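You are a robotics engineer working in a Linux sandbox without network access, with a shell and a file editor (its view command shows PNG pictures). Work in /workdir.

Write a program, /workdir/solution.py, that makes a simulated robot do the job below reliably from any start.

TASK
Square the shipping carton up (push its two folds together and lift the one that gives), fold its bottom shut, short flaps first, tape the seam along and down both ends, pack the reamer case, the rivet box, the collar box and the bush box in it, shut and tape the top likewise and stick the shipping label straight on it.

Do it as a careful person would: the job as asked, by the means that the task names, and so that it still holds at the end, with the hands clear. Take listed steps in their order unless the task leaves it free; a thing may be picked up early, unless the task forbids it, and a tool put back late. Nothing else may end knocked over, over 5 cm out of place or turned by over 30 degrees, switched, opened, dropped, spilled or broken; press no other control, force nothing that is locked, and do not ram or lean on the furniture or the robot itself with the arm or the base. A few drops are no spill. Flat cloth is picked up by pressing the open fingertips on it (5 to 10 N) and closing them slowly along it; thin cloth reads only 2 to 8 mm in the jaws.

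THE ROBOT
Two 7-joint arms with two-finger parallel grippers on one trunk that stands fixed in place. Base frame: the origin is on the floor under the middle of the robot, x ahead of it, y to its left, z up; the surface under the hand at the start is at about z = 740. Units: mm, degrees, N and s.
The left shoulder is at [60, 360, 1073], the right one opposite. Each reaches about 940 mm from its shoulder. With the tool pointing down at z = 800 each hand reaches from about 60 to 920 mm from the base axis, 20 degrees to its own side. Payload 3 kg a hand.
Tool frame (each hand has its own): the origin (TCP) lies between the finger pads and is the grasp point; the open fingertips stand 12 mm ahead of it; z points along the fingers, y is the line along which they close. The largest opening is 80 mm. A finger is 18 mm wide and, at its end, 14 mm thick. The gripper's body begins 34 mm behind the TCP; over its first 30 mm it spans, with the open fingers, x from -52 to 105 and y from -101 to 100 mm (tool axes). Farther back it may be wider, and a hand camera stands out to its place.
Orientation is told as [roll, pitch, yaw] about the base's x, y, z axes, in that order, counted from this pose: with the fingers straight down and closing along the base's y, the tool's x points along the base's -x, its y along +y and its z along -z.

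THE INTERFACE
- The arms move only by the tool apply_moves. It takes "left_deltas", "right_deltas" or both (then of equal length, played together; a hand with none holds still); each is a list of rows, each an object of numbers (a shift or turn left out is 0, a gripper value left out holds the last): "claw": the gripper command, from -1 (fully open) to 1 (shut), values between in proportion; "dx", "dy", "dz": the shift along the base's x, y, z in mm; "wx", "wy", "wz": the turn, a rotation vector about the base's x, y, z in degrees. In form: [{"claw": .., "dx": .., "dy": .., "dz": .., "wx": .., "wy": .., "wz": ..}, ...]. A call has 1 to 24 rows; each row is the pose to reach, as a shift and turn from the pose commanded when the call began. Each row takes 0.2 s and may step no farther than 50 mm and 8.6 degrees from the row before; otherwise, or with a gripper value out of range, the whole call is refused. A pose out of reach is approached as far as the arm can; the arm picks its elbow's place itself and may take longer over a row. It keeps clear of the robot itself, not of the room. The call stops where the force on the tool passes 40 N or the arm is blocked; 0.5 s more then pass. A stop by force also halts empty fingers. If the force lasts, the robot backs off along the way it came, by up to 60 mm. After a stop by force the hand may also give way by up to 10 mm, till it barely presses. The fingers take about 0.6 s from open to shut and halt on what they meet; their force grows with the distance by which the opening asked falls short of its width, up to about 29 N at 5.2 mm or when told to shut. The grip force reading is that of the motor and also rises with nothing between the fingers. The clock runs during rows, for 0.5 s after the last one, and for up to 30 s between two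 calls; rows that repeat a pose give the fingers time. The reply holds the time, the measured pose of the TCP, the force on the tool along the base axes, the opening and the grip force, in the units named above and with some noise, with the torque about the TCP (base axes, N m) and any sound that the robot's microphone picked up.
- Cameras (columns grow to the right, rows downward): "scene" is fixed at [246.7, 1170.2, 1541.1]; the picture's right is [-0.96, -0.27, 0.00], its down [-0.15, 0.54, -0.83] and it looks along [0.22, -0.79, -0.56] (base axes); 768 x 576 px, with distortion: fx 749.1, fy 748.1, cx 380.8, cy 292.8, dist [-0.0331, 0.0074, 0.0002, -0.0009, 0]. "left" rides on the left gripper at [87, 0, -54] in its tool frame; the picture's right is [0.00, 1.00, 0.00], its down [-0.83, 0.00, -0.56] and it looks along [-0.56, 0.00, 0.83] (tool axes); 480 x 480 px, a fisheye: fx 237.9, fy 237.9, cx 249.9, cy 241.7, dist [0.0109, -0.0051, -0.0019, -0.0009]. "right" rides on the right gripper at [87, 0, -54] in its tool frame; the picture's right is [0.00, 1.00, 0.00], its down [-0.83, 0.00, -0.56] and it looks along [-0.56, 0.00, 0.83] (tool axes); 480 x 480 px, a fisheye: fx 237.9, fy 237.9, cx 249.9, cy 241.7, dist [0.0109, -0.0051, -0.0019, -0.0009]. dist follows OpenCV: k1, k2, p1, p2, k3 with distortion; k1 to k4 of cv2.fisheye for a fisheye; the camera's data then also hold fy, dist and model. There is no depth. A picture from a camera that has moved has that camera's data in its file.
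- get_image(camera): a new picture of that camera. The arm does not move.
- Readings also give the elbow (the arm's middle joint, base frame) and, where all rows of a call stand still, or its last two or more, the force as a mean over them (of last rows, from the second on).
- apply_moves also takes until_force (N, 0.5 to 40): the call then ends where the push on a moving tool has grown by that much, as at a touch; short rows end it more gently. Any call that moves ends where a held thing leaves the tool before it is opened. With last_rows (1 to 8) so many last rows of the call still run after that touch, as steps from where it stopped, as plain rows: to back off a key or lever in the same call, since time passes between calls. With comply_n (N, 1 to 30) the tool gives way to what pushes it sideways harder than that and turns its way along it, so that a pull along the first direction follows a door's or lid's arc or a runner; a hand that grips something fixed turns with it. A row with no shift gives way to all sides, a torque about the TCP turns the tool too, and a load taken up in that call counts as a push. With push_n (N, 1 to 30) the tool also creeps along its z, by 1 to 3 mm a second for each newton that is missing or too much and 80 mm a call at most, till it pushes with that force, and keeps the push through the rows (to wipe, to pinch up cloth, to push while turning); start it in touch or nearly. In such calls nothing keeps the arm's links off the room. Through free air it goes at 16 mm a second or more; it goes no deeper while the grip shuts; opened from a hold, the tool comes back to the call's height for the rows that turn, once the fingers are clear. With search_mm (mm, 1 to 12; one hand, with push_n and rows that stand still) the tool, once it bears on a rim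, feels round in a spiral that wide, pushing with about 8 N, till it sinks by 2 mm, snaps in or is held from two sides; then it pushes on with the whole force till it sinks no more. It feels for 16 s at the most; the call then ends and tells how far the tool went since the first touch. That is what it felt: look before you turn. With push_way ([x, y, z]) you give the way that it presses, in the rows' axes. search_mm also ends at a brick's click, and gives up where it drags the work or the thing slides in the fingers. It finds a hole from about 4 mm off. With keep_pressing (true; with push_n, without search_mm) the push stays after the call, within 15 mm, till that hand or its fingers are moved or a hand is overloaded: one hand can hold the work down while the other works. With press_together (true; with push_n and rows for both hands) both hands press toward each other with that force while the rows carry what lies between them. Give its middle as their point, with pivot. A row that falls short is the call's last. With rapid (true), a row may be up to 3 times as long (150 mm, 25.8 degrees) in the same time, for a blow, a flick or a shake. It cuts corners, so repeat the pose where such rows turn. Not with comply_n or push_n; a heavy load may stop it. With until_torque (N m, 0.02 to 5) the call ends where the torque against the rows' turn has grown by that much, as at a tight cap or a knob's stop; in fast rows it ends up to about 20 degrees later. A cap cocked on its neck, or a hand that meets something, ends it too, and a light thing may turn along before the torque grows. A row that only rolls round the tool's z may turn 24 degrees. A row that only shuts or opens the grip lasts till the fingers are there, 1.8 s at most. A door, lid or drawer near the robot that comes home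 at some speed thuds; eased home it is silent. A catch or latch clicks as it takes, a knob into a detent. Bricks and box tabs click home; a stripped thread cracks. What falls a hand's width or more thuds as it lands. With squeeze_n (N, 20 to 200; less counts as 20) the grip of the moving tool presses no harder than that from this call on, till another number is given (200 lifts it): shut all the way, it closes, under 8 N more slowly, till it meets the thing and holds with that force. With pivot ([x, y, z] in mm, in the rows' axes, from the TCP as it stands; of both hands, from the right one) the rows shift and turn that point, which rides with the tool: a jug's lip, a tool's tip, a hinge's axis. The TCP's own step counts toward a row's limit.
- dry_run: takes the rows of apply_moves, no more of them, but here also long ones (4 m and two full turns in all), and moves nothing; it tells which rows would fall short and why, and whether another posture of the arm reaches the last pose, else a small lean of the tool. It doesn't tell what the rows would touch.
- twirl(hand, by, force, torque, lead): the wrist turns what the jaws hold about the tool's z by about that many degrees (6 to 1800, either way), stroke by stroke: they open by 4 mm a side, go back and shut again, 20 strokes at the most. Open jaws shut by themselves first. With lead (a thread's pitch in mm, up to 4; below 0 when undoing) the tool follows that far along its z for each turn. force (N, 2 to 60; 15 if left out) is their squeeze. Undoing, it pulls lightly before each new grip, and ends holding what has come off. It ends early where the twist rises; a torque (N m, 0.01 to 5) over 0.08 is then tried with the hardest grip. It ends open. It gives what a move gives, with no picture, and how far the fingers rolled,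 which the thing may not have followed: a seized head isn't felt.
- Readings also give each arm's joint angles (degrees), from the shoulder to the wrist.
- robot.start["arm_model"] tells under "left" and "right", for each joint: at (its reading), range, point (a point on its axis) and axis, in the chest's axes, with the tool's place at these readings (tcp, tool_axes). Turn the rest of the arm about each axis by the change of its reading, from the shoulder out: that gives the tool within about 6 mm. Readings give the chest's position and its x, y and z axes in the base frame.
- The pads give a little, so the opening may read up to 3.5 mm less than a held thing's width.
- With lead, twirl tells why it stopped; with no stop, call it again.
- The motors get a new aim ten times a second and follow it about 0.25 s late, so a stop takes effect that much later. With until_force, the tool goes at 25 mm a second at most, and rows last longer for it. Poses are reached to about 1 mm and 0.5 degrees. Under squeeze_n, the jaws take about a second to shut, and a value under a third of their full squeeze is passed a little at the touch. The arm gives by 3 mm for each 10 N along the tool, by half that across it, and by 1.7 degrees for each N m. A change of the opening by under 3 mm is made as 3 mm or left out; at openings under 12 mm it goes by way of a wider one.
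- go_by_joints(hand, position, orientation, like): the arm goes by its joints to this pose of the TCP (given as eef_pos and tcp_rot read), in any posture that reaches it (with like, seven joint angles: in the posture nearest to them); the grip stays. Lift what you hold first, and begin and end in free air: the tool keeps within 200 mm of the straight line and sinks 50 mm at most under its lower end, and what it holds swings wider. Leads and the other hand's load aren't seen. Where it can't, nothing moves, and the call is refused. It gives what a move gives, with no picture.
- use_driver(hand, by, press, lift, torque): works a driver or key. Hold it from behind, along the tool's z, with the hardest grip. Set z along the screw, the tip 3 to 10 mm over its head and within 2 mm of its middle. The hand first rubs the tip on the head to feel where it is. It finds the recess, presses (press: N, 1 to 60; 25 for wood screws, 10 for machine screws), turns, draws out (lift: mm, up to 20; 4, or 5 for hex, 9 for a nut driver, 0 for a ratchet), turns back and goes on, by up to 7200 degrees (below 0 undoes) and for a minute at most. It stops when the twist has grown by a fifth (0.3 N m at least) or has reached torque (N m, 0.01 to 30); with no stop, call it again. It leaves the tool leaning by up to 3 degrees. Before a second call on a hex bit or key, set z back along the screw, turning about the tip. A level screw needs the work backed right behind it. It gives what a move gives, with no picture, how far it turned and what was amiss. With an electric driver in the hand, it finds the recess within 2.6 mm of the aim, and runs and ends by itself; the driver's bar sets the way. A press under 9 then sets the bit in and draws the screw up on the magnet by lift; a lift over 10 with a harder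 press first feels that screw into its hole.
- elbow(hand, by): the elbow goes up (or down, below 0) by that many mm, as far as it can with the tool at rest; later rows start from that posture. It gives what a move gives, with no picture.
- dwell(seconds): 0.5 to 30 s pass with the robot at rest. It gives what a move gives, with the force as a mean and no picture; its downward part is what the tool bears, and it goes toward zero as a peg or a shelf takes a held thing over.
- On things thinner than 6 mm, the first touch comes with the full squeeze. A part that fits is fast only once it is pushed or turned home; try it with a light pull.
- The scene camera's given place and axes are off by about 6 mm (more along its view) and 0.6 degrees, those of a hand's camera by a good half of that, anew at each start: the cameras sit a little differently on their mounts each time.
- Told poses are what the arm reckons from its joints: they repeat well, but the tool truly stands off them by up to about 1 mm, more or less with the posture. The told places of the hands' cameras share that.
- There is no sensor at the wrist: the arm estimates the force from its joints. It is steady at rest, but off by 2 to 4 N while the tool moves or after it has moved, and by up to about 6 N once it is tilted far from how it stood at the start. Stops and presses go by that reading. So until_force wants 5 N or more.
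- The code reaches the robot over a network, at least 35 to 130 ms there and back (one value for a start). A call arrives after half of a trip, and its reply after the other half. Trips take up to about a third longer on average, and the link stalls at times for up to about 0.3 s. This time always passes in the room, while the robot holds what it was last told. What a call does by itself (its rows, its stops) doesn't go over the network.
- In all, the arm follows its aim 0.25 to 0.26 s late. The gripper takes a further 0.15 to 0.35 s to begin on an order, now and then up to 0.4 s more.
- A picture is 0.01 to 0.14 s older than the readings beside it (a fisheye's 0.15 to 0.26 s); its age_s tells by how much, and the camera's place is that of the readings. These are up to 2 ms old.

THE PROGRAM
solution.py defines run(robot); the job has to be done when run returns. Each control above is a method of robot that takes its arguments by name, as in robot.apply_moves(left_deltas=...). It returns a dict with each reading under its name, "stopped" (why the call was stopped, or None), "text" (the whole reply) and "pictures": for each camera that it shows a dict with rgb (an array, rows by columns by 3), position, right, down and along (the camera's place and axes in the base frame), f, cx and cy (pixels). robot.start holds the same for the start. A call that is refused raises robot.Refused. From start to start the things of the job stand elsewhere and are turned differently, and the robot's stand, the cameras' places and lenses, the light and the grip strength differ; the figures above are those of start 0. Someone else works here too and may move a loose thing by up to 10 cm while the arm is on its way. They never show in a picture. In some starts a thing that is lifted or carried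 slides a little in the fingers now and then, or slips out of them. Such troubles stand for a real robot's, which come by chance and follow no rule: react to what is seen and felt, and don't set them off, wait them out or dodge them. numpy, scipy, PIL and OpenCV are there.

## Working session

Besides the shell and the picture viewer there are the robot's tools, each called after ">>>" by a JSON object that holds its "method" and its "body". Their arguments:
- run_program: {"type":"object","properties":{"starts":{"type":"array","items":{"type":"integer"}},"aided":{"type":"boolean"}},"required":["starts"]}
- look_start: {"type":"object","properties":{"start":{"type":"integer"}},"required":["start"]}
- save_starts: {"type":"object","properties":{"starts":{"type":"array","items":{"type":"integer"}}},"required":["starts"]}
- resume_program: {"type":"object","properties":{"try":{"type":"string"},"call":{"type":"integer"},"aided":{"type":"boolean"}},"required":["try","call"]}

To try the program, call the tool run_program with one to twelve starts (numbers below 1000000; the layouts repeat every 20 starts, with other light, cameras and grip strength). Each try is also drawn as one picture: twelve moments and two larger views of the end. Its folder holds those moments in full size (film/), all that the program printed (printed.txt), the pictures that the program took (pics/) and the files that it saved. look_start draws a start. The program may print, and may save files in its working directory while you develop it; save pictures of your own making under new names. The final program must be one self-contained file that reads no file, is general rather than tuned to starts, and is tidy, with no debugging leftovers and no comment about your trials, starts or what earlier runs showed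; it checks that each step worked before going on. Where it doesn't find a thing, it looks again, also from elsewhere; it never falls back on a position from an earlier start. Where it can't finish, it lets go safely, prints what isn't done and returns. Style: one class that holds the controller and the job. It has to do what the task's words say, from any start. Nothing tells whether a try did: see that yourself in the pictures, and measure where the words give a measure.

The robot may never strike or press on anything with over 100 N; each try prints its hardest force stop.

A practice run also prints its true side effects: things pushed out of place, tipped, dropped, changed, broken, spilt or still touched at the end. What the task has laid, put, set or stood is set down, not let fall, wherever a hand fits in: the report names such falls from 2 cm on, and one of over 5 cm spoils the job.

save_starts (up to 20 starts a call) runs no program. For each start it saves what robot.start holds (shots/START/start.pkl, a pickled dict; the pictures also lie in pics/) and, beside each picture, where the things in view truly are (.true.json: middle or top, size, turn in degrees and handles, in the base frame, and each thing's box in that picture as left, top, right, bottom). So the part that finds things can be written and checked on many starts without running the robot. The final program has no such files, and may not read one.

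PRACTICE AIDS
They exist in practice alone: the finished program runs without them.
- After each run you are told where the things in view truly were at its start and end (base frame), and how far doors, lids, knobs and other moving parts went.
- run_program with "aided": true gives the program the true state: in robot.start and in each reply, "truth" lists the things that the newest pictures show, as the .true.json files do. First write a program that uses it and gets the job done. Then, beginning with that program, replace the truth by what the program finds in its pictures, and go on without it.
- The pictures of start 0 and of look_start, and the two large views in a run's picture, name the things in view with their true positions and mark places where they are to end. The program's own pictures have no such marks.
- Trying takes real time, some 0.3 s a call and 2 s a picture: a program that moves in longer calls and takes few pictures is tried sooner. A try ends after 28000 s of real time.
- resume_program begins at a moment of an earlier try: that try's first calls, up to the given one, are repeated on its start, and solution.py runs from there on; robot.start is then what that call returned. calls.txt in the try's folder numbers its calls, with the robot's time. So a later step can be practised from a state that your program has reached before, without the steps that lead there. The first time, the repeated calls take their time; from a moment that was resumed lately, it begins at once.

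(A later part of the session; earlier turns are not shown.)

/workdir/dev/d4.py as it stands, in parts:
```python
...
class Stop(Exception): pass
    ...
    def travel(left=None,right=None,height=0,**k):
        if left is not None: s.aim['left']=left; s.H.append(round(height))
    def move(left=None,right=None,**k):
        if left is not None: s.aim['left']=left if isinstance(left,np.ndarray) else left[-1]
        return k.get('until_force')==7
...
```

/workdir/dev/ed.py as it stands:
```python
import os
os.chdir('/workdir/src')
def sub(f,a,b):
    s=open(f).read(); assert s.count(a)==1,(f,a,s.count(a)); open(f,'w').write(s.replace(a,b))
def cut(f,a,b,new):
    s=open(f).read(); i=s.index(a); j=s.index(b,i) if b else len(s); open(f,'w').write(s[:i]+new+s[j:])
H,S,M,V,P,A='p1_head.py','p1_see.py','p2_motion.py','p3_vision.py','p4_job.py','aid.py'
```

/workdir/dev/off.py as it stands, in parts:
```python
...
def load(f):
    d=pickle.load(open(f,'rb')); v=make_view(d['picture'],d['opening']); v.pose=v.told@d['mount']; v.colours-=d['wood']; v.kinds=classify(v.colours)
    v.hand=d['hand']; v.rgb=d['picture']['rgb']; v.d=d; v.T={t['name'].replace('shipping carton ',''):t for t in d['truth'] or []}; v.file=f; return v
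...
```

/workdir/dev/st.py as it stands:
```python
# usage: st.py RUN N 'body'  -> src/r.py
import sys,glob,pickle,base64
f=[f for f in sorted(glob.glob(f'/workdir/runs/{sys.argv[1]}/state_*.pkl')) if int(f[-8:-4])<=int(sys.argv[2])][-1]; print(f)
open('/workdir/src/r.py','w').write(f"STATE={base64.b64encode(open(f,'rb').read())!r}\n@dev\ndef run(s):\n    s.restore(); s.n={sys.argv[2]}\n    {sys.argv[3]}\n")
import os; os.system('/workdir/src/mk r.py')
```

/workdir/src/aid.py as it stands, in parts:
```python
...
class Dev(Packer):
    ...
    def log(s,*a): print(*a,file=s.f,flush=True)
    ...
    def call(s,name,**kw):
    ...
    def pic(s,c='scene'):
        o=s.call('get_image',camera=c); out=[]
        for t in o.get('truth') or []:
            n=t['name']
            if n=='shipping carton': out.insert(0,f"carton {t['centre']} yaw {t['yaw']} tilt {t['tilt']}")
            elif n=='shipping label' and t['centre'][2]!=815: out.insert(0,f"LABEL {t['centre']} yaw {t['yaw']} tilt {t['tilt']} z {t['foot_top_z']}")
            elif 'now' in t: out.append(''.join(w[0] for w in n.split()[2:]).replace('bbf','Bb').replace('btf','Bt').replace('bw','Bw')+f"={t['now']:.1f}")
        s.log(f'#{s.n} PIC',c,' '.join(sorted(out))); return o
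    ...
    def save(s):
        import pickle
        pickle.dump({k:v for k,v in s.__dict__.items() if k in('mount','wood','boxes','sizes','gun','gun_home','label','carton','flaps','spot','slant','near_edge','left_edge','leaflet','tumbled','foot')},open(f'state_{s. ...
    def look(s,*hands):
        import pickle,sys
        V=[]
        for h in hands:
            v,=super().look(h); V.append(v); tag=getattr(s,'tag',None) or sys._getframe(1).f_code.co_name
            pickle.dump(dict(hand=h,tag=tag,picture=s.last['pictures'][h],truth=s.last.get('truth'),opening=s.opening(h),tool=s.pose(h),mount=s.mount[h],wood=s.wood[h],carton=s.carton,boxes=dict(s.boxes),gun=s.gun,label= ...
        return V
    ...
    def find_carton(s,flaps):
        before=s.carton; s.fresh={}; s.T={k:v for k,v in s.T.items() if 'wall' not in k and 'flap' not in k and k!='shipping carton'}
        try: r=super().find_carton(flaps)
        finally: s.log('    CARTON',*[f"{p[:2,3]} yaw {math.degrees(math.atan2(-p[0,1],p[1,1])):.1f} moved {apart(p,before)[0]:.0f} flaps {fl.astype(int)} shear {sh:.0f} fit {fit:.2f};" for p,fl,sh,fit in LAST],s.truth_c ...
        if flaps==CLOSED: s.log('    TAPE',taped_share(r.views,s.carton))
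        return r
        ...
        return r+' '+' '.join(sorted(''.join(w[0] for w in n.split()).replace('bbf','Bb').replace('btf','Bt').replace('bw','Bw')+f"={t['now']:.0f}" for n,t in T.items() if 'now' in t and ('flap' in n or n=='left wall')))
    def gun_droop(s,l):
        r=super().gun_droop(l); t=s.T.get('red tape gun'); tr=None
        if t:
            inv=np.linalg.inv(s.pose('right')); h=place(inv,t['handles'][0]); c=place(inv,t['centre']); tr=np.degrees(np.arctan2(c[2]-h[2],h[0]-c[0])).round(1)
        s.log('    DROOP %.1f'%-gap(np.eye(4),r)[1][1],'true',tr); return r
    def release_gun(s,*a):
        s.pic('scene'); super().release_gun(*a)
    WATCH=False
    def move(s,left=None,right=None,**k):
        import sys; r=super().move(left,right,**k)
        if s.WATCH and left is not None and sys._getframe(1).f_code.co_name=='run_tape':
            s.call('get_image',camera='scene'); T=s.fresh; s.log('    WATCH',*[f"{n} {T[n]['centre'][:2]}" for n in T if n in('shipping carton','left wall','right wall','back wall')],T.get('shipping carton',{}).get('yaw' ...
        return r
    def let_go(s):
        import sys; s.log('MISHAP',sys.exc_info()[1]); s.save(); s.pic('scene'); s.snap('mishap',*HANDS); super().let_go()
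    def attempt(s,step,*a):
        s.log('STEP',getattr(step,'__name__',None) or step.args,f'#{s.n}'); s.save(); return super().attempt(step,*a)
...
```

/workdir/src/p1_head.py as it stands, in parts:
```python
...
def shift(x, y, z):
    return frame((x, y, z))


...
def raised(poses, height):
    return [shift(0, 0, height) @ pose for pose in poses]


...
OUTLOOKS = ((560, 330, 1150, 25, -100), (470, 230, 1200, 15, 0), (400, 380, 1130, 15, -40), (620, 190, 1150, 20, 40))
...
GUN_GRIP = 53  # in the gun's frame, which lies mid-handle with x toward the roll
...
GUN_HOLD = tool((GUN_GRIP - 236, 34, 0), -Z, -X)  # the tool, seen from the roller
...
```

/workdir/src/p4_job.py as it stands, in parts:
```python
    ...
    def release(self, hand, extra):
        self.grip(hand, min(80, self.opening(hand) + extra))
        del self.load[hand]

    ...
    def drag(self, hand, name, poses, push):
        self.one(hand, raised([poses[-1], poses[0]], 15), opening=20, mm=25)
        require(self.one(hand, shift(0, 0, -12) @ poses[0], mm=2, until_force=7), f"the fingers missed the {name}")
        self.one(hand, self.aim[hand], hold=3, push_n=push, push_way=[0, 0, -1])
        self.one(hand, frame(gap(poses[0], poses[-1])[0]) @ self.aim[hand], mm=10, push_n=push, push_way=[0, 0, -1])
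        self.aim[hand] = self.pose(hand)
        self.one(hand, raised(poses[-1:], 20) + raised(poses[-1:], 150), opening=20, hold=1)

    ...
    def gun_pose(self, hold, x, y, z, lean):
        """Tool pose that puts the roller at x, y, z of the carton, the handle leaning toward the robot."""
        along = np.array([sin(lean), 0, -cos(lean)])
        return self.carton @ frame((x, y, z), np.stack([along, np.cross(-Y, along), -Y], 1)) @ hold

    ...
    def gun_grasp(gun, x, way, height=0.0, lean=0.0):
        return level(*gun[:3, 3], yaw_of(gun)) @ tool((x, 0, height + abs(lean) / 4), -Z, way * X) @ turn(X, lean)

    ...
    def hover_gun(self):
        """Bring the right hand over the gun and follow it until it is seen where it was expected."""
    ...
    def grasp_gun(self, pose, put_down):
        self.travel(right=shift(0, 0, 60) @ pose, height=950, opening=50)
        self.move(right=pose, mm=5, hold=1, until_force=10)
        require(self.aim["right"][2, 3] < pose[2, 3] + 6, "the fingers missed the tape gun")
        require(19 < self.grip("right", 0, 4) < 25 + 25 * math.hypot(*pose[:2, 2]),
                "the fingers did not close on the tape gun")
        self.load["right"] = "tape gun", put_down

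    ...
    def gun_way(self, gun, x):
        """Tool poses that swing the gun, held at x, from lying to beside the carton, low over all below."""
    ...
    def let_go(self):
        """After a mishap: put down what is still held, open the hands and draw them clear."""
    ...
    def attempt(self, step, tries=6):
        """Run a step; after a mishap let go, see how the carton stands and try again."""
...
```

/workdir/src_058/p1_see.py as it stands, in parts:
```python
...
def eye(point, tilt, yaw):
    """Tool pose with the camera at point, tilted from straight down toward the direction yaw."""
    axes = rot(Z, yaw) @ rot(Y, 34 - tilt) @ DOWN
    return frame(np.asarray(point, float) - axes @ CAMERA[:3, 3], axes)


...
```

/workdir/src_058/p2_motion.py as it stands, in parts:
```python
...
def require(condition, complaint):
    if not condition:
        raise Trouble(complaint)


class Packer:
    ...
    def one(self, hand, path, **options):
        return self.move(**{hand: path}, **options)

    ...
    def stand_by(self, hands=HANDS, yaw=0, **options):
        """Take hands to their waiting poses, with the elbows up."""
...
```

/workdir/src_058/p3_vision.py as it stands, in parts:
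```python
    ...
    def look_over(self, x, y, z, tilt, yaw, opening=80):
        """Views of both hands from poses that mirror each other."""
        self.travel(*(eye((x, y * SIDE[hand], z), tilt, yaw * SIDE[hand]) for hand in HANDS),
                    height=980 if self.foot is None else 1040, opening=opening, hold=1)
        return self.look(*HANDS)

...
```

```bash
cd /workdir/dev; cat > e63.py <<'E'
from ed import *
sub(P,'''        self.one(hand, raised([poses[-1], poses[0]], 15), opening=20, mm=25)
        require(self.one(hand, shift(0, 0, -12) @ poses[0], mm=2, until_force=7)''','''        self.one(hand, raised([poses[-1], poses[0]], 40), opening=20, mm=25)
        require(self.one(hand, shift(0, 0, -12) @ poses[0], mm=4, until_force=7)''')
sub(A,"    WATCH=False\n","""    def drop_at(s,where):
        s.stand_by(yaw=50); s.hover_gun(); s.gun_home=s.gun
        s.grasp_gun(s.gun_grasp(s.gun,GUN_GRIP,-1),s.return_gun); way=s.gun_way(s.gun,GUN_GRIP)
        g=lambda x,z,l,y=0:s.gun_pose(GUN_HOLD,x,y,z,l)
        there=[g(30,40-s.foot,10,-160),g(136,6,6,-130),g(132,6,6)]; back=[g(-20,105,10,-160),g(-100,120,15,-40),g(-150,110,25)]
        path=way[:where] if isinstance(where,int) else way+(there if where[0]=='t' else back)[:int(where[1])]
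        s.move(right=path,mm=45,deg=8.4); s.release('right',58); s.call('dwell',seconds=2); s.pic('scene'); s.pic('right')
        s.log('DROPPED',where,s.T.get('red tape gun')); s.let_go()
    def drops(s,*W):
        for w in W:
            try: s.drop_at(w)
            except Trouble as e: s.log('EARLY',e); s.let_go()
            s.attempt(s.stow_gun,3); s.find_carton(s.flaps); s.log('RECOVERED',w)
    WATCH=False
""")
E
python3 e63.py; python3 st.py 058_start23 121 "s.drops(12,15,19,'t1','b1','t2')"
```

```text
/workdir/runs/058_start23/state_0121.pkl
```

>>> {"method": "resume_program", "body": {"try": "058_start23", "call": 121, "aided": true}}

```text
start 23: the program ran to its end; ended at 754 s after 227 calls; force stops 0; side effects: none; picture: runs/062_start23/film.png
truly, at the start (base frame, mm): shipping carton middle [402.0, 20.0, 742.0], turned -90.0 degrees; reamer case middle [592.0, 120.0, 752.0], turned 67.0 degrees; shipping carton inside top [357.0, 20.0, 818.0], turned -90.0 degrees; rivet box middle [389.0, 286.0, 758.0], turned -100.0 degrees; collar box middle [243.0, 345.0, 758.0], turned -82.0 degrees; bush box middle [592.0, 274.0, 757.0], turned 96.0 degrees; shipping label middle [627.0, -335.0, 815.0], turned -90.0 degrees; shipping carton back top flap middle [491.0, -130.0, 751.0], turned to 0.0 degrees (shut 90.0, open 0.0); shipping carton back wall middle [402.0, -130.0, 751.0], turned to 178.0 degrees (shut 90.0, open 0.0); shipping carton front top flap middle [491.0, 20.0, 742.0], turned to 0.0 degrees (shut 90.0, open 0.0); shipping carton left top flap middle [487.0, 50.0, 748.0], turned to 0.0 degrees (shut 90.0, open 0.0); shipping carton back bottom flap middle [313.0, -130.0, 751.0], turned to 0.0 degrees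 (shut 90.0, open 0.0); shipping carton left wall middle [402.0, 50.0, 748.0], turned to 2.0 degrees (shut 90.0, open 0.0); label feeder middle [653.0, -335.0, 777.0], turned -90.0 degrees; leaflet middle [781.0, 15.0, 873.0], turned -90.0 degrees; shipping carton front bottom flap middle [313.0, 20.0, 742.0], turned to 0.0 degrees (shut 90.0, open 0.0)
truly, at the end (base frame, mm): shipping carton middle [536.0, 163.0, 866.0], turned 165.0 degrees; reamer case middle [444.0, 461.0, 752.0], turned -180.0 degrees; shipping carton inside top [516.0, 89.0, 911.0], turned 165.0 degrees; rivet box middle [389.0, 286.0, 758.0], turned -100.0 degrees; collar box middle [697.0, 465.0, 758.0], turned 180.0 degrees; bush box middle [578.0, 461.0, 757.0], turned 180.0 degrees; shipping label middle [627.0, -335.0, 815.0], turned -90.0 degrees; shipping carton front bottom flap middle [528.0, 134.0, 941.0], turned to 51.7 degrees (shut 90.0, open 0.0); red tape gun middle [461.0, -121.0, 789.0], turned -73.0 degrees; shipping carton right bottom flap middle [447.0, 106.0, 914.0], turned to 88.6 degrees (shut 90.0, open 0.0); label feeder middle [653.0, -335.0, 777.0], turned -90.0 degrees; shipping carton right wall middle [411.0, 117.0, 866.0], turned to 87.9 degrees (shut 90.0, open 0.0); shipping carton back bottom flap middle [499.0, 44.0, 942.0], turned to 50.2 degrees (shut 90.0, open 0.0); shipping carton left bottom flap middle [581.0, 73.0, 914.0], turned to 88.6 degrees (shut 90.0, open 0.0); shipping carton front top flap middle [536.0, 162.0, 778.0], turned to 1.7 degrees (shut 90.0, open 0.0); shipping carton back wall middle [492.0, 16.0, 866.0], turned to 92.1 degrees (shut 90.0, open 0.0)
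truly, parts that move: shipping carton back top flap turns from 90 (shut) to 0 (open) degrees: 0 at the start, -0.1 to 1.1 on the way, 0.6 at the end; shipping carton back wall turns from 90 (shut) to 0 (open) degrees: 178 at the start, 45.2 to 178 on the way, 92.1 at the end; shipping carton front top flap turns from 90 (shut) to 0 (open) degrees: 0 at the start, 0 to 3.9 on the way, 1.7 at the end; shipping carton left top flap turns from 90 (shut) to 0 (open) degrees: 0 at the start, 0 to 0 on the way, 0 at the end; shipping carton back bottom flap turns from 90 (shut) to 0 (open) degrees: 0 at the start, -89.9 to 90 on the way, 50.2 at the end; shipping carton left wall turns from 90 (shut) to 0 (open) degrees: 2 at the start, 2 to 134.8 on the way, 87.9 at the end; shipping carton front bottom flap turns from 90 (shut) to 0 (open) degrees: 0 at the start, -90 to 90 on the way, 51.7 at the end; shipping carton left bottom flap turns from 90 (shut) to 0 (open) degrees: 0 at the start, 0 to 102.5 on the way, 88.6 at the end
Trouble: there is no room to get at the tape gun
Trouble: there is no room to get at the tape gun
Trouble: there is no room to get at the tape gun
```

```bash
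cd /workdir; ./lg 062_start23 250 | grep -E "DROPPED|EARLY|RECOV|MISHAP|TROUBLE|SEEN red|NOT FOUND|drag R|Error" | cut -c1-230
```

```text
 SEEN red tape gun [316.1 -441.1 769. ] 0.8 fit [0.74] err [-0.9 0.9] 0.8 tilt 0
DROPPED 12 {'name': 'red tape gun', 'centre': [402.0, -262.0, 769.0], 'size': [307.0, 125.0, 58.0], 'yaw': -39.0, 'tilt': 0, 'foot_top_z': [740.0, 798.0], 'handles': [[319.0, -216.0, 769.0]]}
MISHAP None
 SEEN red tape gun [313.9 -333.4 769. ] 13.2 fit [0.41] err [-5.1 -117.4] 52.2 tilt 0
 SEEN red tape gun [318.8 -213.8 769. ] -39.8 fit [0.72] err [-0.2 2.2] -0.8 tilt 0
 SEEN red tape gun [318.1 -213.8 769. ] -38.6 fit [0.72] err [-0.9 2.2] 0.4 tilt 0
 SEEN red tape gun [317.5 -440.5 769. ] 1.4 fit [0.73] err [-0.5 1.5] 0.4 tilt 0
RECOVERED 12
 SEEN red tape gun [317.8 -440.3 769. ] 1.5 fit [0.73] err [-0.2 1.7] 0.5 tilt 0
DROPPED 15 {'name': 'red tape gun', 'centre': [461.0, -121.0, 789.0], 'size': [307.0, 125.0, 58.0], 'yaw': -73.0, 'tilt': 90, 'foot_top_z': [676.0, 903.0], 'handles': [[433.0, -32.0, 772.0]]}
MISHAP None
 SEEN red tape gun [767.1 -309.2 761. ] 179.9 fit [0.15, 0.29, 0.25, 0.27, 0.27]
 SEEN red tape gun [879.7 -199.2 761. ] 177.0 fit [0.31, 0.29, 0.25, 0.27, 0.27]
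 SEEN red tape gun [767.1 -309.2 761. ] 179.9 fit [0.24, 0.29, 0.25, 0.27, 0.27]
 SEEN red tape gun [766.4 -312.3 761. ] 177.9 fit [0.3, 0.29, 0.25, 0.27, 0.27]
MISHAP there is no room to get at the tape gun
 SEEN red tape gun [766.4 -312.1 761. ] 178.0 fit [0.29, 0.29, 0.25, 0.26, 0.27]
MISHAP there is no room to get at the tape gun
 SEEN red tape gun [877.1 -204.3 761. ] 175.1 fit [0.31, 0.29, 0.25, 0.23, 0.27]
 SEEN red tape gun [767.1 -309.2 761. ] 179.9 fit [0.26, 0.29, 0.25, 0.23, 0.27]
 SEEN red tape gun [766.4 -312.2 761. ] 178.2 fit [0.3, 0.29, 0.25, 0.24, 0.27]
MISHAP there is no room to get at the tape gun
TROUBLE there is no room to get at the tape gun 
```

```bash
cd /workdir; n=$(grep -B3 "DROPPED 15" runs/062_start23/log.txt | grep "PIC scene" | sed 's/#\([0-9]*\).*/\1/'); echo $n; ls runs/062_start23/pics | tr '\n' ' ' | cut -c1-900; ls runs/062_start23/v_* | sed 's/.*\///' | tr '\n' ' ' | cut -c1-1500
```

```text
176
153_right.json 153_right.png 157_right.json 157_right.png 165_scene.json 165_scene.png 166_right.json 166_right.png 167_scene.json 167_scene.png 168_left.json 168_left.png 169_right.json 169_right.png 181_right.json 181_right.png 183_right.json 183_right.png 185_right.json 185_right.png 193_scene.json 193_scene.png 198_right.json 198_right.png 200_left.json 200_left.png 201_right.json 201_right.png 205_right.json 205_right.png 212_scene.json 212_scene.png 213_right.json 213_right.png 214_scene.json 214_scene.png 215_left.json 215_left.png 216_right.json 216_right.png 227_right.json 227_right.png 230_left.json 230_left.png 231_right.json 231_right.png 233_left.json 233_left.png 234_right.json 234_right.png 236_left.json 236_left.png 237_right.json 237_right.png 240_left.json 240_left.png 241_right.json 241_right.png 243_right.json 243_right.png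 245_left.json 245_left.png 246_right.json 24
v_125_hover_gun_right.pkl v_135_mishap_left.pkl v_136_mishap_right.pkl v_147_hover_gun_right.pkl v_149_hover_gun_right.pkl v_151_hover_gun_right.pkl v_163_hover_gun_right.pkl v_165_find_carton_left.pkl v_166_find_carton_right.pkl v_169_hover_gun_right.pkl v_179_mishap_left.pkl v_180_mishap_right.pkl v_191_hover_gun_right.pkl v_193_look_over_left.pkl v_194_look_over_right.pkl v_196_look_over_left.pkl v_197_look_over_right.pkl v_199_look_over_left.pkl v_200_look_over_right.pkl v_202_look_over_left.pkl v_203_look_over_right.pkl v_205_hover_gun_right.pkl v_207_look_over_left.pkl v_208_look_over_right.pkl v_210_look_over_left.pkl v_211_look_over_right.pkl v_213_look_over_left.pkl v_214_look_over_right.pkl v_216_look_over_left.pkl v_217_look_over_right.pkl v_220_hover_gun_right.pkl v_222_look_over_left.pkl v_223_look_over_right.pkl v_225_look_over_left.pkl v_226_look_over_right.pkl v_228_look_over_left.pkl v_229_look_over_right.pkl v_231_look_over_left.pkl v_232_look_over_right.pkl v_234_hover_gun_right.pkl v_236_look_over_left.pkl v_237_look_over_right.pkl v_239_look_over_left.pkl v_240_look_over_right.pkl v_242_look_over_left.pkl v_243_look_over_right.pkl v_245_look_over_left.pkl v_246_look_over_right.pkl v_248_mishap_left.pkl v_249_mishap_right.pkl v_260_find_carton_left.pkl v_261_find_carton_right.pkl v_263_hover_gun_right.pkl v_265_look_over_left.pkl v_266_look_over_right.pkl v_268_look_over_left.pkl v_269_look_over_right.pkl v_271_look_over_left.pkl v_272_look_over_right.pkl 
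```

View /workdir/runs/062_start23/film.png

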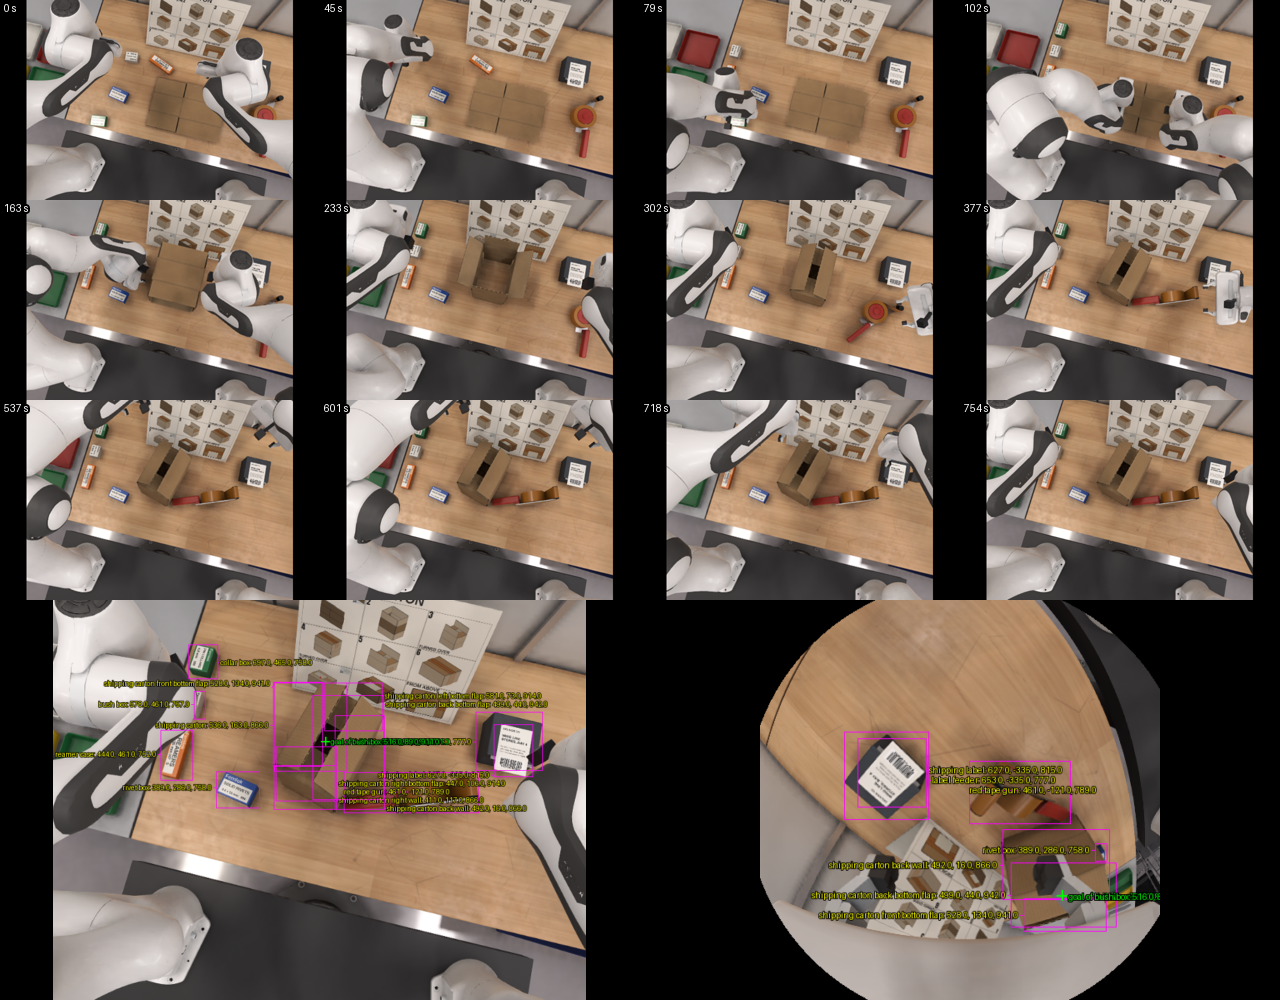

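```bash
cd /workdir/dev; cat > e64.py <<'E'
from ed import *
sub(A,"    WATCH=False\n","""    def drop_views(s,w):
        s.drop_at(w); s.tag='drop'
        for o in OUTLOOKS: s.look_over(*o)
        s.stand_by()
        for p in ((380,-120,1180,15,40),(620,-80,1180,15,90),(400,-330,1080,35,60),(600,-330,1080,35,110)):
            s.travel(right=eye(p[:3],*p[3:]),height=1040,hold=1); s.look('right')
        s.stand_by(yaw=50); s.pic('scene')
    WATCH=False
""")
E
python3 e64.py; sed -n '/^def eye/,/^def carton_panels/p' ../src/p1_see.py; sed -n 1,150p ../src/p1_see.py; python3 st.py 058_start23 121 "s.drop_views(17)"
```

```text
def eye(point, tilt, yaw):
    """Tool pose with the camera at point, tilted from straight down toward the direction yaw."""
    axes = rot(Z, yaw) @ rot(Y, 34 - tilt) @ DOWN
    return frame(np.asarray(point, float) - axes @ CAMERA[:3, 3], axes)


def carton_panels(foot, flaps, shear=0.0):


# -------------------------------------------------------------------- pictures

def fisheye(lens, local):
    """Pixels of points given in a camera's frame."""
    off_axis = np.hypot(local[..., 0], local[..., 1]) + 1e-9
    angle = np.arctan2(off_axis, local[..., 2])
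    bent = angle * np.polyval([*lens["dist"][::-1], 1], np.minimum(angle, 1.2) ** 2) / off_axis
    return local[..., :2] * bent[..., None] * (lens["f"], lens["fy"]) + (lens["cx"], lens["cy"])


def pixels(view, points):
    return fisheye(view.lens, (np.asarray(points, float) - view.pose[:3, 3]) @ view.pose[:3, :3])


def read(image, where):
    """Values of an image at pixels of any shape; zero outside it."""
    flat = np.asarray(where, np.float32).reshape(-1, 2)
    padded = np.resize(flat, (len(flat) // 512 + 1, 512, 2))
    values = cv2.remap(image, padded, None, cv2.INTER_LINEAR).reshape(-1, *image.shape[2:])
    return values[:len(flat)].reshape(*np.shape(where)[:-1], *image.shape[2:])


def ground(x0, x1, y0, y1, step, z=TABLE):
    """Grid of points on a level plane; rows go along x, columns along y."""
    x, y = np.meshgrid(np.arange(x0, x1, step), np.arange(y0, y1, step), indexing="ij")
    return np.stack([x, y, np.full(x.shape, z)], -1).astype(float)


def ramp(values, low, high):
    return np.clip((values - low) / (high - low), 0, 1)


def unhidden(lens, shape, opening):
    """One where a hand's camera sees the room, zero on the hand itself and outside the lens."""
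    rows, columns = np.indices(shape)
    across = columns - shape[1] / 2
    mask = (np.hypot(columns - lens["cx"], rows - lens["cy"]) < 256) & (rows < 394 - across ** 2 / 950)
    mask = mask.astype(np.float32)
    for side in (-1, 1):
        finger = [(x, side * (opening / 2 + y), z) for x in (-13, 13)
                  for y, z in ((-2, 14), (15, 14), (-2, -36), (36 - opening / 6, -36), (22, -6))]
        outline = fisheye(lens, place(np.linalg.inv(CAMERA), finger))
        cv2.fillConvexPoly(mask, cv2.convexHull(np.round(outline).astype(np.int32)), 0)
    return mask


def make_view(picture, opening):
    """A hand camera's picture with its pose and its log colours: red/green, green/blue, brightness."""
    told = frame(picture["position"], np.stack([picture[axis] for axis in ("right", "down", "along")], 1))
    lens = {key: picture[key] for key in ("f", "fy", "cx", "cy", "dist")}
    red, green, blue = np.log(picture["rgb"].astype(np.float32) + 4).transpose(2, 0, 1)
    return SimpleNamespace(told=told, pose=told, lens=lens, seen=unhidden(lens, red.shape, opening), slopes={},
                           colours=np.dstack([red - green, green - blue, (red + green + blue) / 3]))


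def wood_colour(view):
    """Colour of the table in a view from above; the card on it is a little greener."""
    colours = read(view.colours, pixels(view, ground(380, 620, -450, 450, 5))).reshape(-1, 3)
    colours = colours[(np.abs(colours[:, :2] - (0.22, 0.3)) < 0.2).all(1)]
    redness = colours[:, 0] - 0.6 * colours[:, 1]
    return np.median(colours[redness > np.percentile(redness, 40)], 0)


def classify(colours):
    """Maps from 0 to 1 of what the pixels show, given their colours relative to the table's."""
    u, v, light = colours.transpose(2, 0, 1)
    cool, red = ramp(-u - v, 0.18, 0.38), ramp(u - v, 0.3, 0.5)
    blue, green = ramp(-v, 0.38, 0.5), np.minimum(ramp(-u, 0.25, 0.4), ramp(v, -0.2, -0.1))
    orange = np.minimum(ramp(u, 0.12, 0.26), ramp(v, 0.03, 0.15))
    thing, pale = np.maximum.reduce([cool, red, orange]), cool * (1 - np.maximum(blue, green))
    greener = cv2.GaussianBlur(0.6 * v - u, (0, 0), 1)
    return {"thing": thing, "red": red, "blue": blue, "green": green, "orange": orange, "pale": pale,
            "white": pale * ramp(light, -0.6, 0), "dark": ramp(-light, 0.5, 1),
            "card": (1 - thing) * ramp(greener, 0.006, 0.03), "wood": (1 - thing) * ramp(-greener, -0.03, -0.006)}


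def lookup(values, window, step):
    return lambda points: read(values, (points[..., ::-1] - (window[2], window[0])) / step)


def chart(views, kinds, heights, window, step=2.0, closed=1):
    """Map over the table: +0.5 where the views show one of the kinds at all heights, -0.5 where not."""
    grid = ground(*window, step)
    total = weight = 1e-6
    for view in views:
        image = np.minimum(sum(view.kinds[kind] for kind in kinds), 1) - 0.5
        image = cv2.morphologyEx(image, cv2.MORPH_CLOSE, np.ones((closed, closed)))
        where = [pixels(view, grid + height * Z) for height in heights]
        share = (np.min([read(view.seen, spots) for spots in where], 0)
                 * (300 / np.linalg.norm(grid - view.pose[:3, 3], axis=2)) ** 4)
        total = total + share * np.min([read(image, spots) for spots in where], 0)
        weight = weight + share
    return lookup(cv2.GaussianBlur((total / (weight + 1e-3)).astype(np.float32), (0, 0), 1.2), window, step)


def covered(outlines, window, step=3.0):
    """Map over the table that is one inside the outlines."""
    values = np.zeros(ground(*window, step).shape[:2], np.float32)
    for outline in outlines:
        cv2.fillConvexPoly(values, np.int32((outline[:, 1::-1] - (window[2], window[0])) / step + 0.5), 1)
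    return lookup(values, window, step)


def laid(trials, points):
    """Points of a pattern, laid out at each trial of x, y and yaw."""
    pattern = np.asarray(points, float).view(complex)[:, 0]
    spots = (trials[:, :1] + 1j * trials[:, 1:2]) + np.exp(1j * np.radians(trials[:, 2:3])) * pattern
    return spots[..., None].view(float)


def border(x0, x1, y0, y1, grown=0.0, spacing=12):
    """Points along the sides of a rectangle, moved outward by grown."""
    xs, ys = (np.linspace(a + 4, b - 4, round((b - a) / spacing) + 1) for a, b in ((x0, x1), (y0, y1)))
    return np.array([(x, y) for x in xs for y in (y0 - grown, y1 + grown)]
                    + [(x, y) for y in ys for x in (x0 - grown, x1 + grown)])


def circle(x, y, radius):
    return np.array([(x + radius * cos(angle), y + radius * sin(angle)) for angle in range(0, 360, 15)])


def search(score, start, reach, step, rounds=4):
    """The best trial and its score on a grid round start, refined in rounds."""
    best, reach, step = (np.array(values, float) for values in (start, reach, step))
    for _ in range(rounds):
        axes = [middle + size * np.arange(-count, count + 1)
                for middle, size, count in zip(best, step, np.ceil(reach / step - 1e-6))]
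        trials = np.stack(np.meshgrid(*axes), -1).reshape(-1, len(best))
        scores = np.concatenate([score(part) for part in np.array_split(trials, len(trials) // 2000 + 1)])
        best, reach, step = trials[scores.argmax()], 1.2 * step * (reach > 0), step / 2.5
    return best, scores.max()


def match(terms, window, yaw, yaw_reach, step=5, yaw_step=10, rounds=4):
    """Best x, y, yaw in a window for terms of weight, chart and pattern, and the score there."""
    def score(trials):
        return sum(weight * values(laid(trials, pattern)).mean(1) for weight, values, pattern in terms)

    x0, x1, y0, y1 = window
    return search(score, ((x0 + x1) / 2, (y0 + y1) / 2, yaw), ((x1 - x0) / 2, (y1 - y0) / 2, yaw_reach),
                  (step, step, yaw_step), rounds)


def around(point, reach):
    return np.array([point[0] - reach, point[0] + reach, point[1] - reach, point[1] + reach])


def widened(window, margin):
/workdir/runs/058_start23/state_0121.pkl
```

>>> {"method": "resume_program", "body": {"try": "058_start23", "call": 121, "aided": true}}

```text
start 23: the program ran to its end; ended at 346 s after 47 calls; force stops 0; side effects: none; picture: runs/063_start23/film.png
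truly, at the start (base frame, mm): shipping carton middle [402.0, 20.0, 742.0], turned -90.0 degrees; reamer case middle [592.0, 120.0, 752.0], turned 67.0 degrees; shipping carton inside top [357.0, 20.0, 818.0], turned -90.0 degrees; rivet box middle [389.0, 286.0, 758.0], turned -100.0 degrees; collar box middle [243.0, 345.0, 758.0], turned -82.0 degrees; bush box middle [592.0, 274.0, 757.0], turned 96.0 degrees; shipping label middle [627.0, -335.0, 815.0], turned -90.0 degrees; shipping carton back top flap middle [491.0, -130.0, 751.0], turned to 0.0 degrees (shut 90.0, open 0.0); shipping carton back wall middle [402.0, -130.0, 751.0], turned to 178.0 degrees (shut 90.0, open 0.0); shipping carton front top flap middle [491.0, 20.0, 742.0], turned to 0.0 degrees (shut 90.0, open 0.0); shipping carton left top flap middle [487.0, 50.0, 748.0], turned to 0.0 degrees (shut 90.0, open 0.0); shipping carton back bottom flap middle [313.0, -130.0, 751.0], turned to 0.0 degrees (shut 90.0, open 0.0); shipping carton left wall middle [402.0, 50.0, 748.0], turned to 2.0 degrees (shut 90.0, open 0.0); label feeder middle [653.0, -335.0, 777.0], turned -90.0 degrees; leaflet middle [781.0, 15.0, 873.0], turned -90.0 degrees; shipping carton front bottom flap middle [313.0, 20.0, 742.0], turned to 0.0 degrees (shut 90.0, open 0.0)
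truly, at the end (base frame, mm): shipping carton middle [518.0, 153.0, 866.0], turned -174.0 degrees; reamer case middle [444.0, 461.0, 752.0], turned -180.0 degrees; shipping carton inside top [525.0, 77.0, 911.0], turned -174.0 degrees; rivet box middle [389.0, 286.0, 758.0], turned -100.0 degrees; collar box middle [697.0, 465.0, 758.0], turned 180.0 degrees; bush box middle [578.0, 461.0, 757.0], turned 180.0 degrees; shipping label middle [627.0, -335.0, 815.0], turned -90.0 degrees; shipping carton front bottom flap middle [521.0, 123.0, 941.0], turned to 51.8 degrees (shut 90.0, open 0.0); red tape gun middle [500.0, -174.0, 767.0], turned -111.0 degrees; label feeder middle [653.0, -335.0, 777.0], turned -90.0 degrees; shipping carton back bottom flap middle [524.0, 29.0, 942.0], turned to 50.3 degrees (shut 90.0, open 0.0); shipping carton right bottom flap middle [454.0, 68.0, 914.0], turned to 88.6 degrees (shut 90.0, open 0.0); shipping carton left bottom flap middle [591.0, 85.0, 914.0], turned to 88.6 degrees (shut 90.0, open 0.0); shipping carton back wall middle [527.0, 0.0, 866.0], turned to 92.2 degrees (shut 90.0, open 0.0); shipping carton front top flap middle [518.0, 152.0, 778.0], turned to 2.0 degrees (shut 90.0, open 0.0); shipping carton right wall middle [416.0, 66.0, 866.0], turned to 87.8 degrees (shut 90.0, open 0.0)
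truly, parts that move: shipping carton back top flap turns from 90 (shut) to 0 (open) degrees: 0 at the start, 0 to 0.6 on the way, 0.5 at the end; shipping carton back wall turns from 90 (shut) to 0 (open) degrees: 178 at the start, 92.2 to 178 on the way, 92.2 at the end; shipping carton front top flap turns from 90 (shut) to 0 (open) degrees: 0 at the start, 0 to 2 on the way, 2 at the end; shipping carton left top flap turns from 90 (shut) to 0 (open) degrees: 0 at the start, 0 to 0 on the way, 0 at the end; shipping carton back bottom flap turns from 90 (shut) to 0 (open) degrees: 0 at the start, 0 to 50.5 on the way, 50.3 at the end; shipping carton left wall turns from 90 (shut) to 0 (open) degrees: 2 at the start, 2 to 87.8 on the way, 87.8 at the end; shipping carton front bottom flap turns from 90 (shut) to 0 (open) degrees: 0 at the start, 0 to 52 on the way, 51.8 at the end; shipping carton right bottom flap turns from 90 (shut) to 0 (open) degrees: 88.6 at the start, 88.6 to 88.6 on the way, 88.6 at the end
```

```bash
cd /workdir/dev; python3 st.py 058_start23 121 "s.drop_views('t2')"
```

```text
/workdir/runs/058_start23/state_0121.pkl
```

>>> {"method": "resume_program", "body": {"try": "058_start23", "call": 121, "aided": true}}

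```text
start 23: the program ran to its end; ended at 348 s after 48 calls; force stops 0; side effects: none; picture: runs/064_start23/film.png
truly, at the start (base frame, mm): shipping carton middle [402.0, 20.0, 742.0], turned -90.0 degrees; reamer case middle [592.0, 120.0, 752.0], turned 67.0 degrees; shipping carton inside top [357.0, 20.0, 818.0], turned -90.0 degrees; rivet box middle [389.0, 286.0, 758.0], turned -100.0 degrees; collar box middle [243.0, 345.0, 758.0], turned -82.0 degrees; bush box middle [592.0, 274.0, 757.0], turned 96.0 degrees; shipping label middle [627.0, -335.0, 815.0], turned -90.0 degrees; shipping carton back top flap middle [491.0, -130.0, 751.0], turned to 0.0 degrees (shut 90.0, open 0.0); shipping carton back wall middle [402.0, -130.0, 751.0], turned to 178.0 degrees (shut 90.0, open 0.0); shipping carton front top flap middle [491.0, 20.0, 742.0], turned to 0.0 degrees (shut 90.0, open 0.0); shipping carton left top flap middle [487.0, 50.0, 748.0], turned to 0.0 degrees (shut 90.0, open 0.0); shipping carton back bottom flap middle [313.0, -130.0, 751.0], turned to 0.0 degrees (shut 90.0, open 0.0); shipping carton left wall middle [402.0, 50.0, 748.0], turned to 2.0 degrees (shut 90.0, open 0.0); label feeder middle [653.0, -335.0, 777.0], turned -90.0 degrees; leaflet middle [781.0, 15.0, 873.0], turned -90.0 degrees; shipping carton front bottom flap middle [313.0, 20.0, 742.0], turned to 0.0 degrees (shut 90.0, open 0.0)
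truly, at the end (base frame, mm): shipping carton middle [485.0, 152.0, 866.0], turned -178.0 degrees; reamer case middle [444.0, 461.0, 752.0], turned -180.0 degrees; shipping carton inside top [487.0, 76.0, 911.0], turned -178.0 degrees; rivet box middle [389.0, 286.0, 758.0], turned -100.0 degrees; collar box middle [697.0, 465.0, 758.0], turned 180.0 degrees; bush box middle [578.0, 461.0, 757.0], turned 180.0 degrees; shipping label middle [627.0, -335.0, 815.0], turned -90.0 degrees; shipping carton front bottom flap middle [486.0, 122.0, 941.0], turned to 51.7 degrees (shut 90.0, open 0.0); label feeder middle [653.0, -335.0, 777.0], turned -90.0 degrees; shipping carton back bottom flap middle [482.0, 28.0, 942.0], turned to 50.3 degrees (shut 90.0, open 0.0); shipping carton left bottom flap middle [553.0, 79.0, 914.0], turned to 88.7 degrees (shut 90.0, open 0.0); shipping carton back wall middle [483.0, -1.0, 866.0], turned to 92.6 degrees (shut 90.0, open 0.0); shipping carton right bottom flap middle [415.0, 72.0, 914.0], turned to 88.7 degrees (shut 90.0, open 0.0); shipping carton front top flap middle [485.0, 151.0, 778.0], turned to 1.5 degrees (shut 90.0, open 0.0); shipping carton left wall middle [591.0, 79.0, 866.0], turned to 87.4 degrees (shut 90.0, open 0.0); shipping carton right wall middle [377.0, 72.0, 866.0], turned to 87.4 degrees (shut 90.0, open 0.0)
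truly, parts that move: shipping carton back top flap turns from 90 (shut) to 0 (open) degrees: 0 at the start, 0 to 0.6 on the way, -0 at the end; shipping carton back wall turns from 90 (shut) to 0 (open) degrees: 178 at the start, 92.2 to 178 on the way, 92.6 at the end; shipping carton front top flap turns from 90 (shut) to 0 (open) degrees: 0 at the start, 0 to 2 on the way, 1.5 at the end; shipping carton left top flap turns from 90 (shut) to 0 (open) degrees: 0 at the start, 0 to 1.5 on the way, 1.5 at the end; shipping carton back bottom flap turns from 90 (shut) to 0 (open) degrees: 0 at the start, 0 to 50.5 on the way, 50.3 at the end; shipping carton left wall turns from 90 (shut) to 0 (open) degrees: 2 at the start, 2 to 87.8 on the way, 87.4 at the end; shipping carton front bottom flap turns from 90 (shut) to 0 (open) degrees: 0 at the start, 0 to 52 on the way, 51.7 at the end; shipping carton right bottom flap turns from 90 (shut) to 0 (open) degrees: 88.6 at the start, 88.6 to 88.7 on the way, 88.7 at the end
```

```bash
cd /workdir/dev; python3 st.py 058_start23 121 "s.drop_views('t3')"
```

```text
/workdir/runs/058_start23/state_0121.pkl
```

>>> {"method": "resume_program", "body": {"try": "058_start23", "call": 121, "aided": true}}

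```text
start 23: the program ran to its end; ended at 349 s after 48 calls; force stops 0; side effects: none; picture: runs/065_start23/film.png
truly, at the start (base frame, mm): shipping carton middle [402.0, 20.0, 742.0], turned -90.0 degrees; reamer case middle [592.0, 120.0, 752.0], turned 67.0 degrees; shipping carton inside top [357.0, 20.0, 818.0], turned -90.0 degrees; rivet box middle [389.0, 286.0, 758.0], turned -100.0 degrees; collar box middle [243.0, 345.0, 758.0], turned -82.0 degrees; bush box middle [592.0, 274.0, 757.0], turned 96.0 degrees; shipping label middle [627.0, -335.0, 815.0], turned -90.0 degrees; shipping carton back top flap middle [491.0, -130.0, 751.0], turned to 0.0 degrees (shut 90.0, open 0.0); shipping carton back wall middle [402.0, -130.0, 751.0], turned to 178.0 degrees (shut 90.0, open 0.0); shipping carton front top flap middle [491.0, 20.0, 742.0], turned to 0.0 degrees (shut 90.0, open 0.0); shipping carton left top flap middle [487.0, 50.0, 748.0], turned to 0.0 degrees (shut 90.0, open 0.0); shipping carton back bottom flap middle [313.0, -130.0, 751.0], turned to 0.0 degrees (shut 90.0, open 0.0); shipping carton left wall middle [402.0, 50.0, 748.0], turned to 2.0 degrees (shut 90.0, open 0.0); label feeder middle [653.0, -335.0, 777.0], turned -90.0 degrees; leaflet middle [781.0, 15.0, 873.0], turned -90.0 degrees; shipping carton front bottom flap middle [313.0, 20.0, 742.0], turned to 0.0 degrees (shut 90.0, open 0.0)
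truly, at the end (base frame, mm): shipping carton middle [361.0, 129.0, 866.0], turned -176.0 degrees; reamer case middle [444.0, 461.0, 752.0], turned -180.0 degrees; shipping carton inside top [367.0, 52.0, 911.0], turned -176.0 degrees; rivet box middle [389.0, 286.0, 758.0], turned -100.0 degrees; collar box middle [697.0, 465.0, 758.0], turned 180.0 degrees; bush box middle [578.0, 461.0, 757.0], turned 180.0 degrees; shipping label middle [627.0, -335.0, 815.0], turned -90.0 degrees; shipping carton front bottom flap middle [364.0, 99.0, 941.0], turned to 51.7 degrees (shut 90.0, open 0.0); label feeder middle [653.0, -335.0, 777.0], turned -90.0 degrees; shipping carton back bottom flap middle [365.0, 4.0, 942.0], turned to 50.2 degrees (shut 90.0, open 0.0); shipping carton back wall middle [368.0, -25.0, 866.0], turned to 92.2 degrees (shut 90.0, open 0.0); shipping carton left bottom flap middle [433.0, 58.0, 914.0], turned to 88.6 degrees (shut 90.0, open 0.0); shipping carton left wall middle [471.0, 60.0, 866.0], turned to 87.8 degrees (shut 90.0, open 0.0); shipping carton front top flap middle [361.0, 128.0, 778.0], turned to 1.4 degrees (shut 90.0, open 0.0); shipping carton back top flap middle [368.0, -25.0, 778.0], turned to 0.6 degrees (shut 90.0, open 0.0); shipping carton right bottom flap middle [296.0, 45.0, 914.0], turned to 88.6 degrees (shut 90.0, open 0.0)
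truly, parts that move: shipping carton back top flap turns from 90 (shut) to 0 (open) degrees: 0 at the start, 0 to 0.6 on the way, 0.6 at the end; shipping carton back wall turns from 90 (shut) to 0 (open) degrees: 178 at the start, 92.2 to 178 on the way, 92.2 at the end; shipping carton front top flap turns from 90 (shut) to 0 (open) degrees: 0 at the start, 0 to 2 on the way, 1.4 at the end; shipping carton left top flap turns from 90 (shut) to 0 (open) degrees: 0 at the start, 0 to 1.1 on the way, 1.1 at the end; shipping carton back bottom flap turns from 90 (shut) to 0 (open) degrees: 0 at the start, 0 to 50.5 on the way, 50.2 at the end; shipping carton left wall turns from 90 (shut) to 0 (open) degrees: 2 at the start, 2 to 87.8 on the way, 87.8 at the end; shipping carton front bottom flap turns from 90 (shut) to 0 (open) degrees: 0 at the start, 0 to 52 on the way, 51.7 at the end; shipping carton right bottom flap turns from 90 (shut) to 0 (open) degrees: 88.6 at the start, 88.6 to 88.6 on the way, 88.6 at the end
```

```bash
cd /workdir/dev; python3 st.py 058_start23 121 "s.drop_views('b1')"
```

```text
/workdir/runs/058_start23/state_0121.pkl
```

>>> {"method": "resume_program", "body": {"try": "058_start23", "call": 121, "aided": true}}

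```text
start 23: the program ran to its end; ended at 348 s after 48 calls; force stops 0; side effects: none; picture: runs/066_start23/film.png
truly, at the start (base frame, mm): shipping carton middle [402.0, 20.0, 742.0], turned -90.0 degrees; reamer case middle [592.0, 120.0, 752.0], turned 67.0 degrees; shipping carton inside top [357.0, 20.0, 818.0], turned -90.0 degrees; rivet box middle [389.0, 286.0, 758.0], turned -100.0 degrees; collar box middle [243.0, 345.0, 758.0], turned -82.0 degrees; bush box middle [592.0, 274.0, 757.0], turned 96.0 degrees; shipping label middle [627.0, -335.0, 815.0], turned -90.0 degrees; shipping carton back top flap middle [491.0, -130.0, 751.0], turned to 0.0 degrees (shut 90.0, open 0.0); shipping carton back wall middle [402.0, -130.0, 751.0], turned to 178.0 degrees (shut 90.0, open 0.0); shipping carton front top flap middle [491.0, 20.0, 742.0], turned to 0.0 degrees (shut 90.0, open 0.0); shipping carton left top flap middle [487.0, 50.0, 748.0], turned to 0.0 degrees (shut 90.0, open 0.0); shipping carton back bottom flap middle [313.0, -130.0, 751.0], turned to 0.0 degrees (shut 90.0, open 0.0); shipping carton left wall middle [402.0, 50.0, 748.0], turned to 2.0 degrees (shut 90.0, open 0.0); label feeder middle [653.0, -335.0, 777.0], turned -90.0 degrees; leaflet middle [781.0, 15.0, 873.0], turned -90.0 degrees; shipping carton front bottom flap middle [313.0, 20.0, 742.0], turned to 0.0 degrees (shut 90.0, open 0.0)
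truly, at the end (base frame, mm): shipping carton middle [459.0, 189.0, 866.0], turned -153.0 degrees; reamer case middle [444.0, 461.0, 752.0], turned -180.0 degrees; shipping carton inside top [493.0, 120.0, 911.0], turned -153.0 degrees; rivet box middle [389.0, 286.0, 758.0], turned -100.0 degrees; collar box middle [697.0, 465.0, 758.0], turned 180.0 degrees; bush box middle [578.0, 461.0, 757.0], turned 180.0 degrees; shipping label middle [627.0, -335.0, 815.0], turned -90.0 degrees; shipping carton front bottom flap middle [472.0, 162.0, 941.0], turned to 51.7 degrees (shut 90.0, open 0.0); shipping carton left bottom flap middle [551.0, 150.0, 914.0], turned to 88.7 degrees (shut 90.0, open 0.0); shipping carton left wall middle [586.0, 166.0, 866.0], turned to 87.5 degrees (shut 90.0, open 0.0); shipping carton back bottom flap middle [509.0, 75.0, 942.0], turned to 50.2 degrees (shut 90.0, open 0.0); label feeder middle [653.0, -335.0, 777.0], turned -90.0 degrees; shipping carton right bottom flap middle [430.0, 86.0, 914.0], turned to 88.7 degrees (shut 90.0, open 0.0); shipping carton left top flap middle [586.0, 166.0, 782.0], turned to 0.0 degrees (shut 90.0, open 0.0); shipping carton right wall middle [395.0, 71.0, 866.0], turned to 87.5 degrees (shut 90.0, open 0.0); shipping carton back wall middle [522.0, 48.0, 866.0], turned to 92.5 degrees (shut 90.0, open 0.0)
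truly, parts that move: shipping carton back top flap turns from 90 (shut) to 0 (open) degrees: 0 at the start, 0 to 0.6 on the way, 0.3 at the end; shipping carton back wall turns from 90 (shut) to 0 (open) degrees: 178 at the start, 92.2 to 178 on the way, 92.5 at the end; shipping carton front top flap turns from 90 (shut) to 0 (open) degrees: 0 at the start, 0 to 2 on the way, 1.4 at the end; shipping carton left top flap turns from 90 (shut) to 0 (open) degrees: 0 at the start, 0 to 0 on the way, 0 at the end; shipping carton back bottom flap turns from 90 (shut) to 0 (open) degrees: 0 at the start, 0 to 50.5 on the way, 50.2 at the end; shipping carton left wall turns from 90 (shut) to 0 (open) degrees: 2 at the start, 2 to 87.8 on the way, 87.5 at the end; shipping carton front bottom flap turns from 90 (shut) to 0 (open) degrees: 0 at the start, 0 to 52 on the way, 51.7 at the end; shipping carton right bottom flap turns from 90 (shut) to 0 (open) degrees: 88.6 at the start, 88.6 to 88.7 on the way, 88.7 at the end
```

```bash
cd /workdir; grep -h DROPPED runs/06[3-6]*/log.txt | sed "s/'name.*'centre'/c/; s/'size[^]]*\], //"; cd dev; sed -n '/^def load/,$p' off.py | head -40; python3 - <<'E'
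import glob,pickle
from PIL import Image
im=Image.new('RGB',(1280,1280))
for i,r in enumerate(('063','064','065','066')):
    fs=sorted(glob.glob(f'/workdir/runs/{r}_start23/v_*drop_right.pkl'))
    for j,k in enumerate((1,4,5,6)):
        im.paste(Image.fromarray(pickle.load(open(fs[k],'rb'))['picture']['rgb']).resize((320,320)),(320*j,320*i))
im.save('/tmp/a.png')
E
```

```text
DROPPED 17 {c: [500.0, -174.0, 767.0], 'yaw': -111.0, 'tilt': 176, 'foot_top_z': [727.0, 808.0], 'handles': [[549.0, -93.0, 761.0]]}
DROPPED t2 {c: [642.0, 23.0, 769.0], 'yaw': -100.0, 'tilt': 0, 'foot_top_z': [740.0, 798.0], 'handles': [[642.0, 118.0, 769.0]]}
DROPPED t3 {c: [679.0, 64.0, 822.0], 'yaw': -179.0, 'tilt': 90, 'foot_top_z': [686.0, 957.0], 'handles': [[748.0, 65.0, 887.0]]}
DROPPED b1 {c: [519.0, -108.0, 1119.0], 'yaw': -2.0, 'tilt': 90, 'foot_top_z': [957.0, 1281.0], 'handles': [[486.0, -107.0, 1208.0]]}
def load(f):
    d=pickle.load(open(f,'rb')); v=make_view(d['picture'],d['opening']); v.pose=v.told@d['mount']; v.colours-=d['wood']; v.kinds=classify(v.colours)
    v.hand=d['hand']; v.rgb=d['picture']['rgb']; v.d=d; v.T={t['name'].replace('shipping carton ',''):t for t in d['truth'] or []}; v.file=f; return v
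def loads(run,pat): return [load(f) for f in sorted(glob.glob(f'/workdir/runs/{run}/v_*_{pat}_*.pkl'))]
def tagged(v,im=None):
    im=np.ascontiguousarray(np.clip(v.rgb if im is None else im,0,255).astype(np.uint8)); cv2.putText(im,os.path.basename(v.file)[2:-4],(4,14),0,.5,(255,255,0)); return im
```

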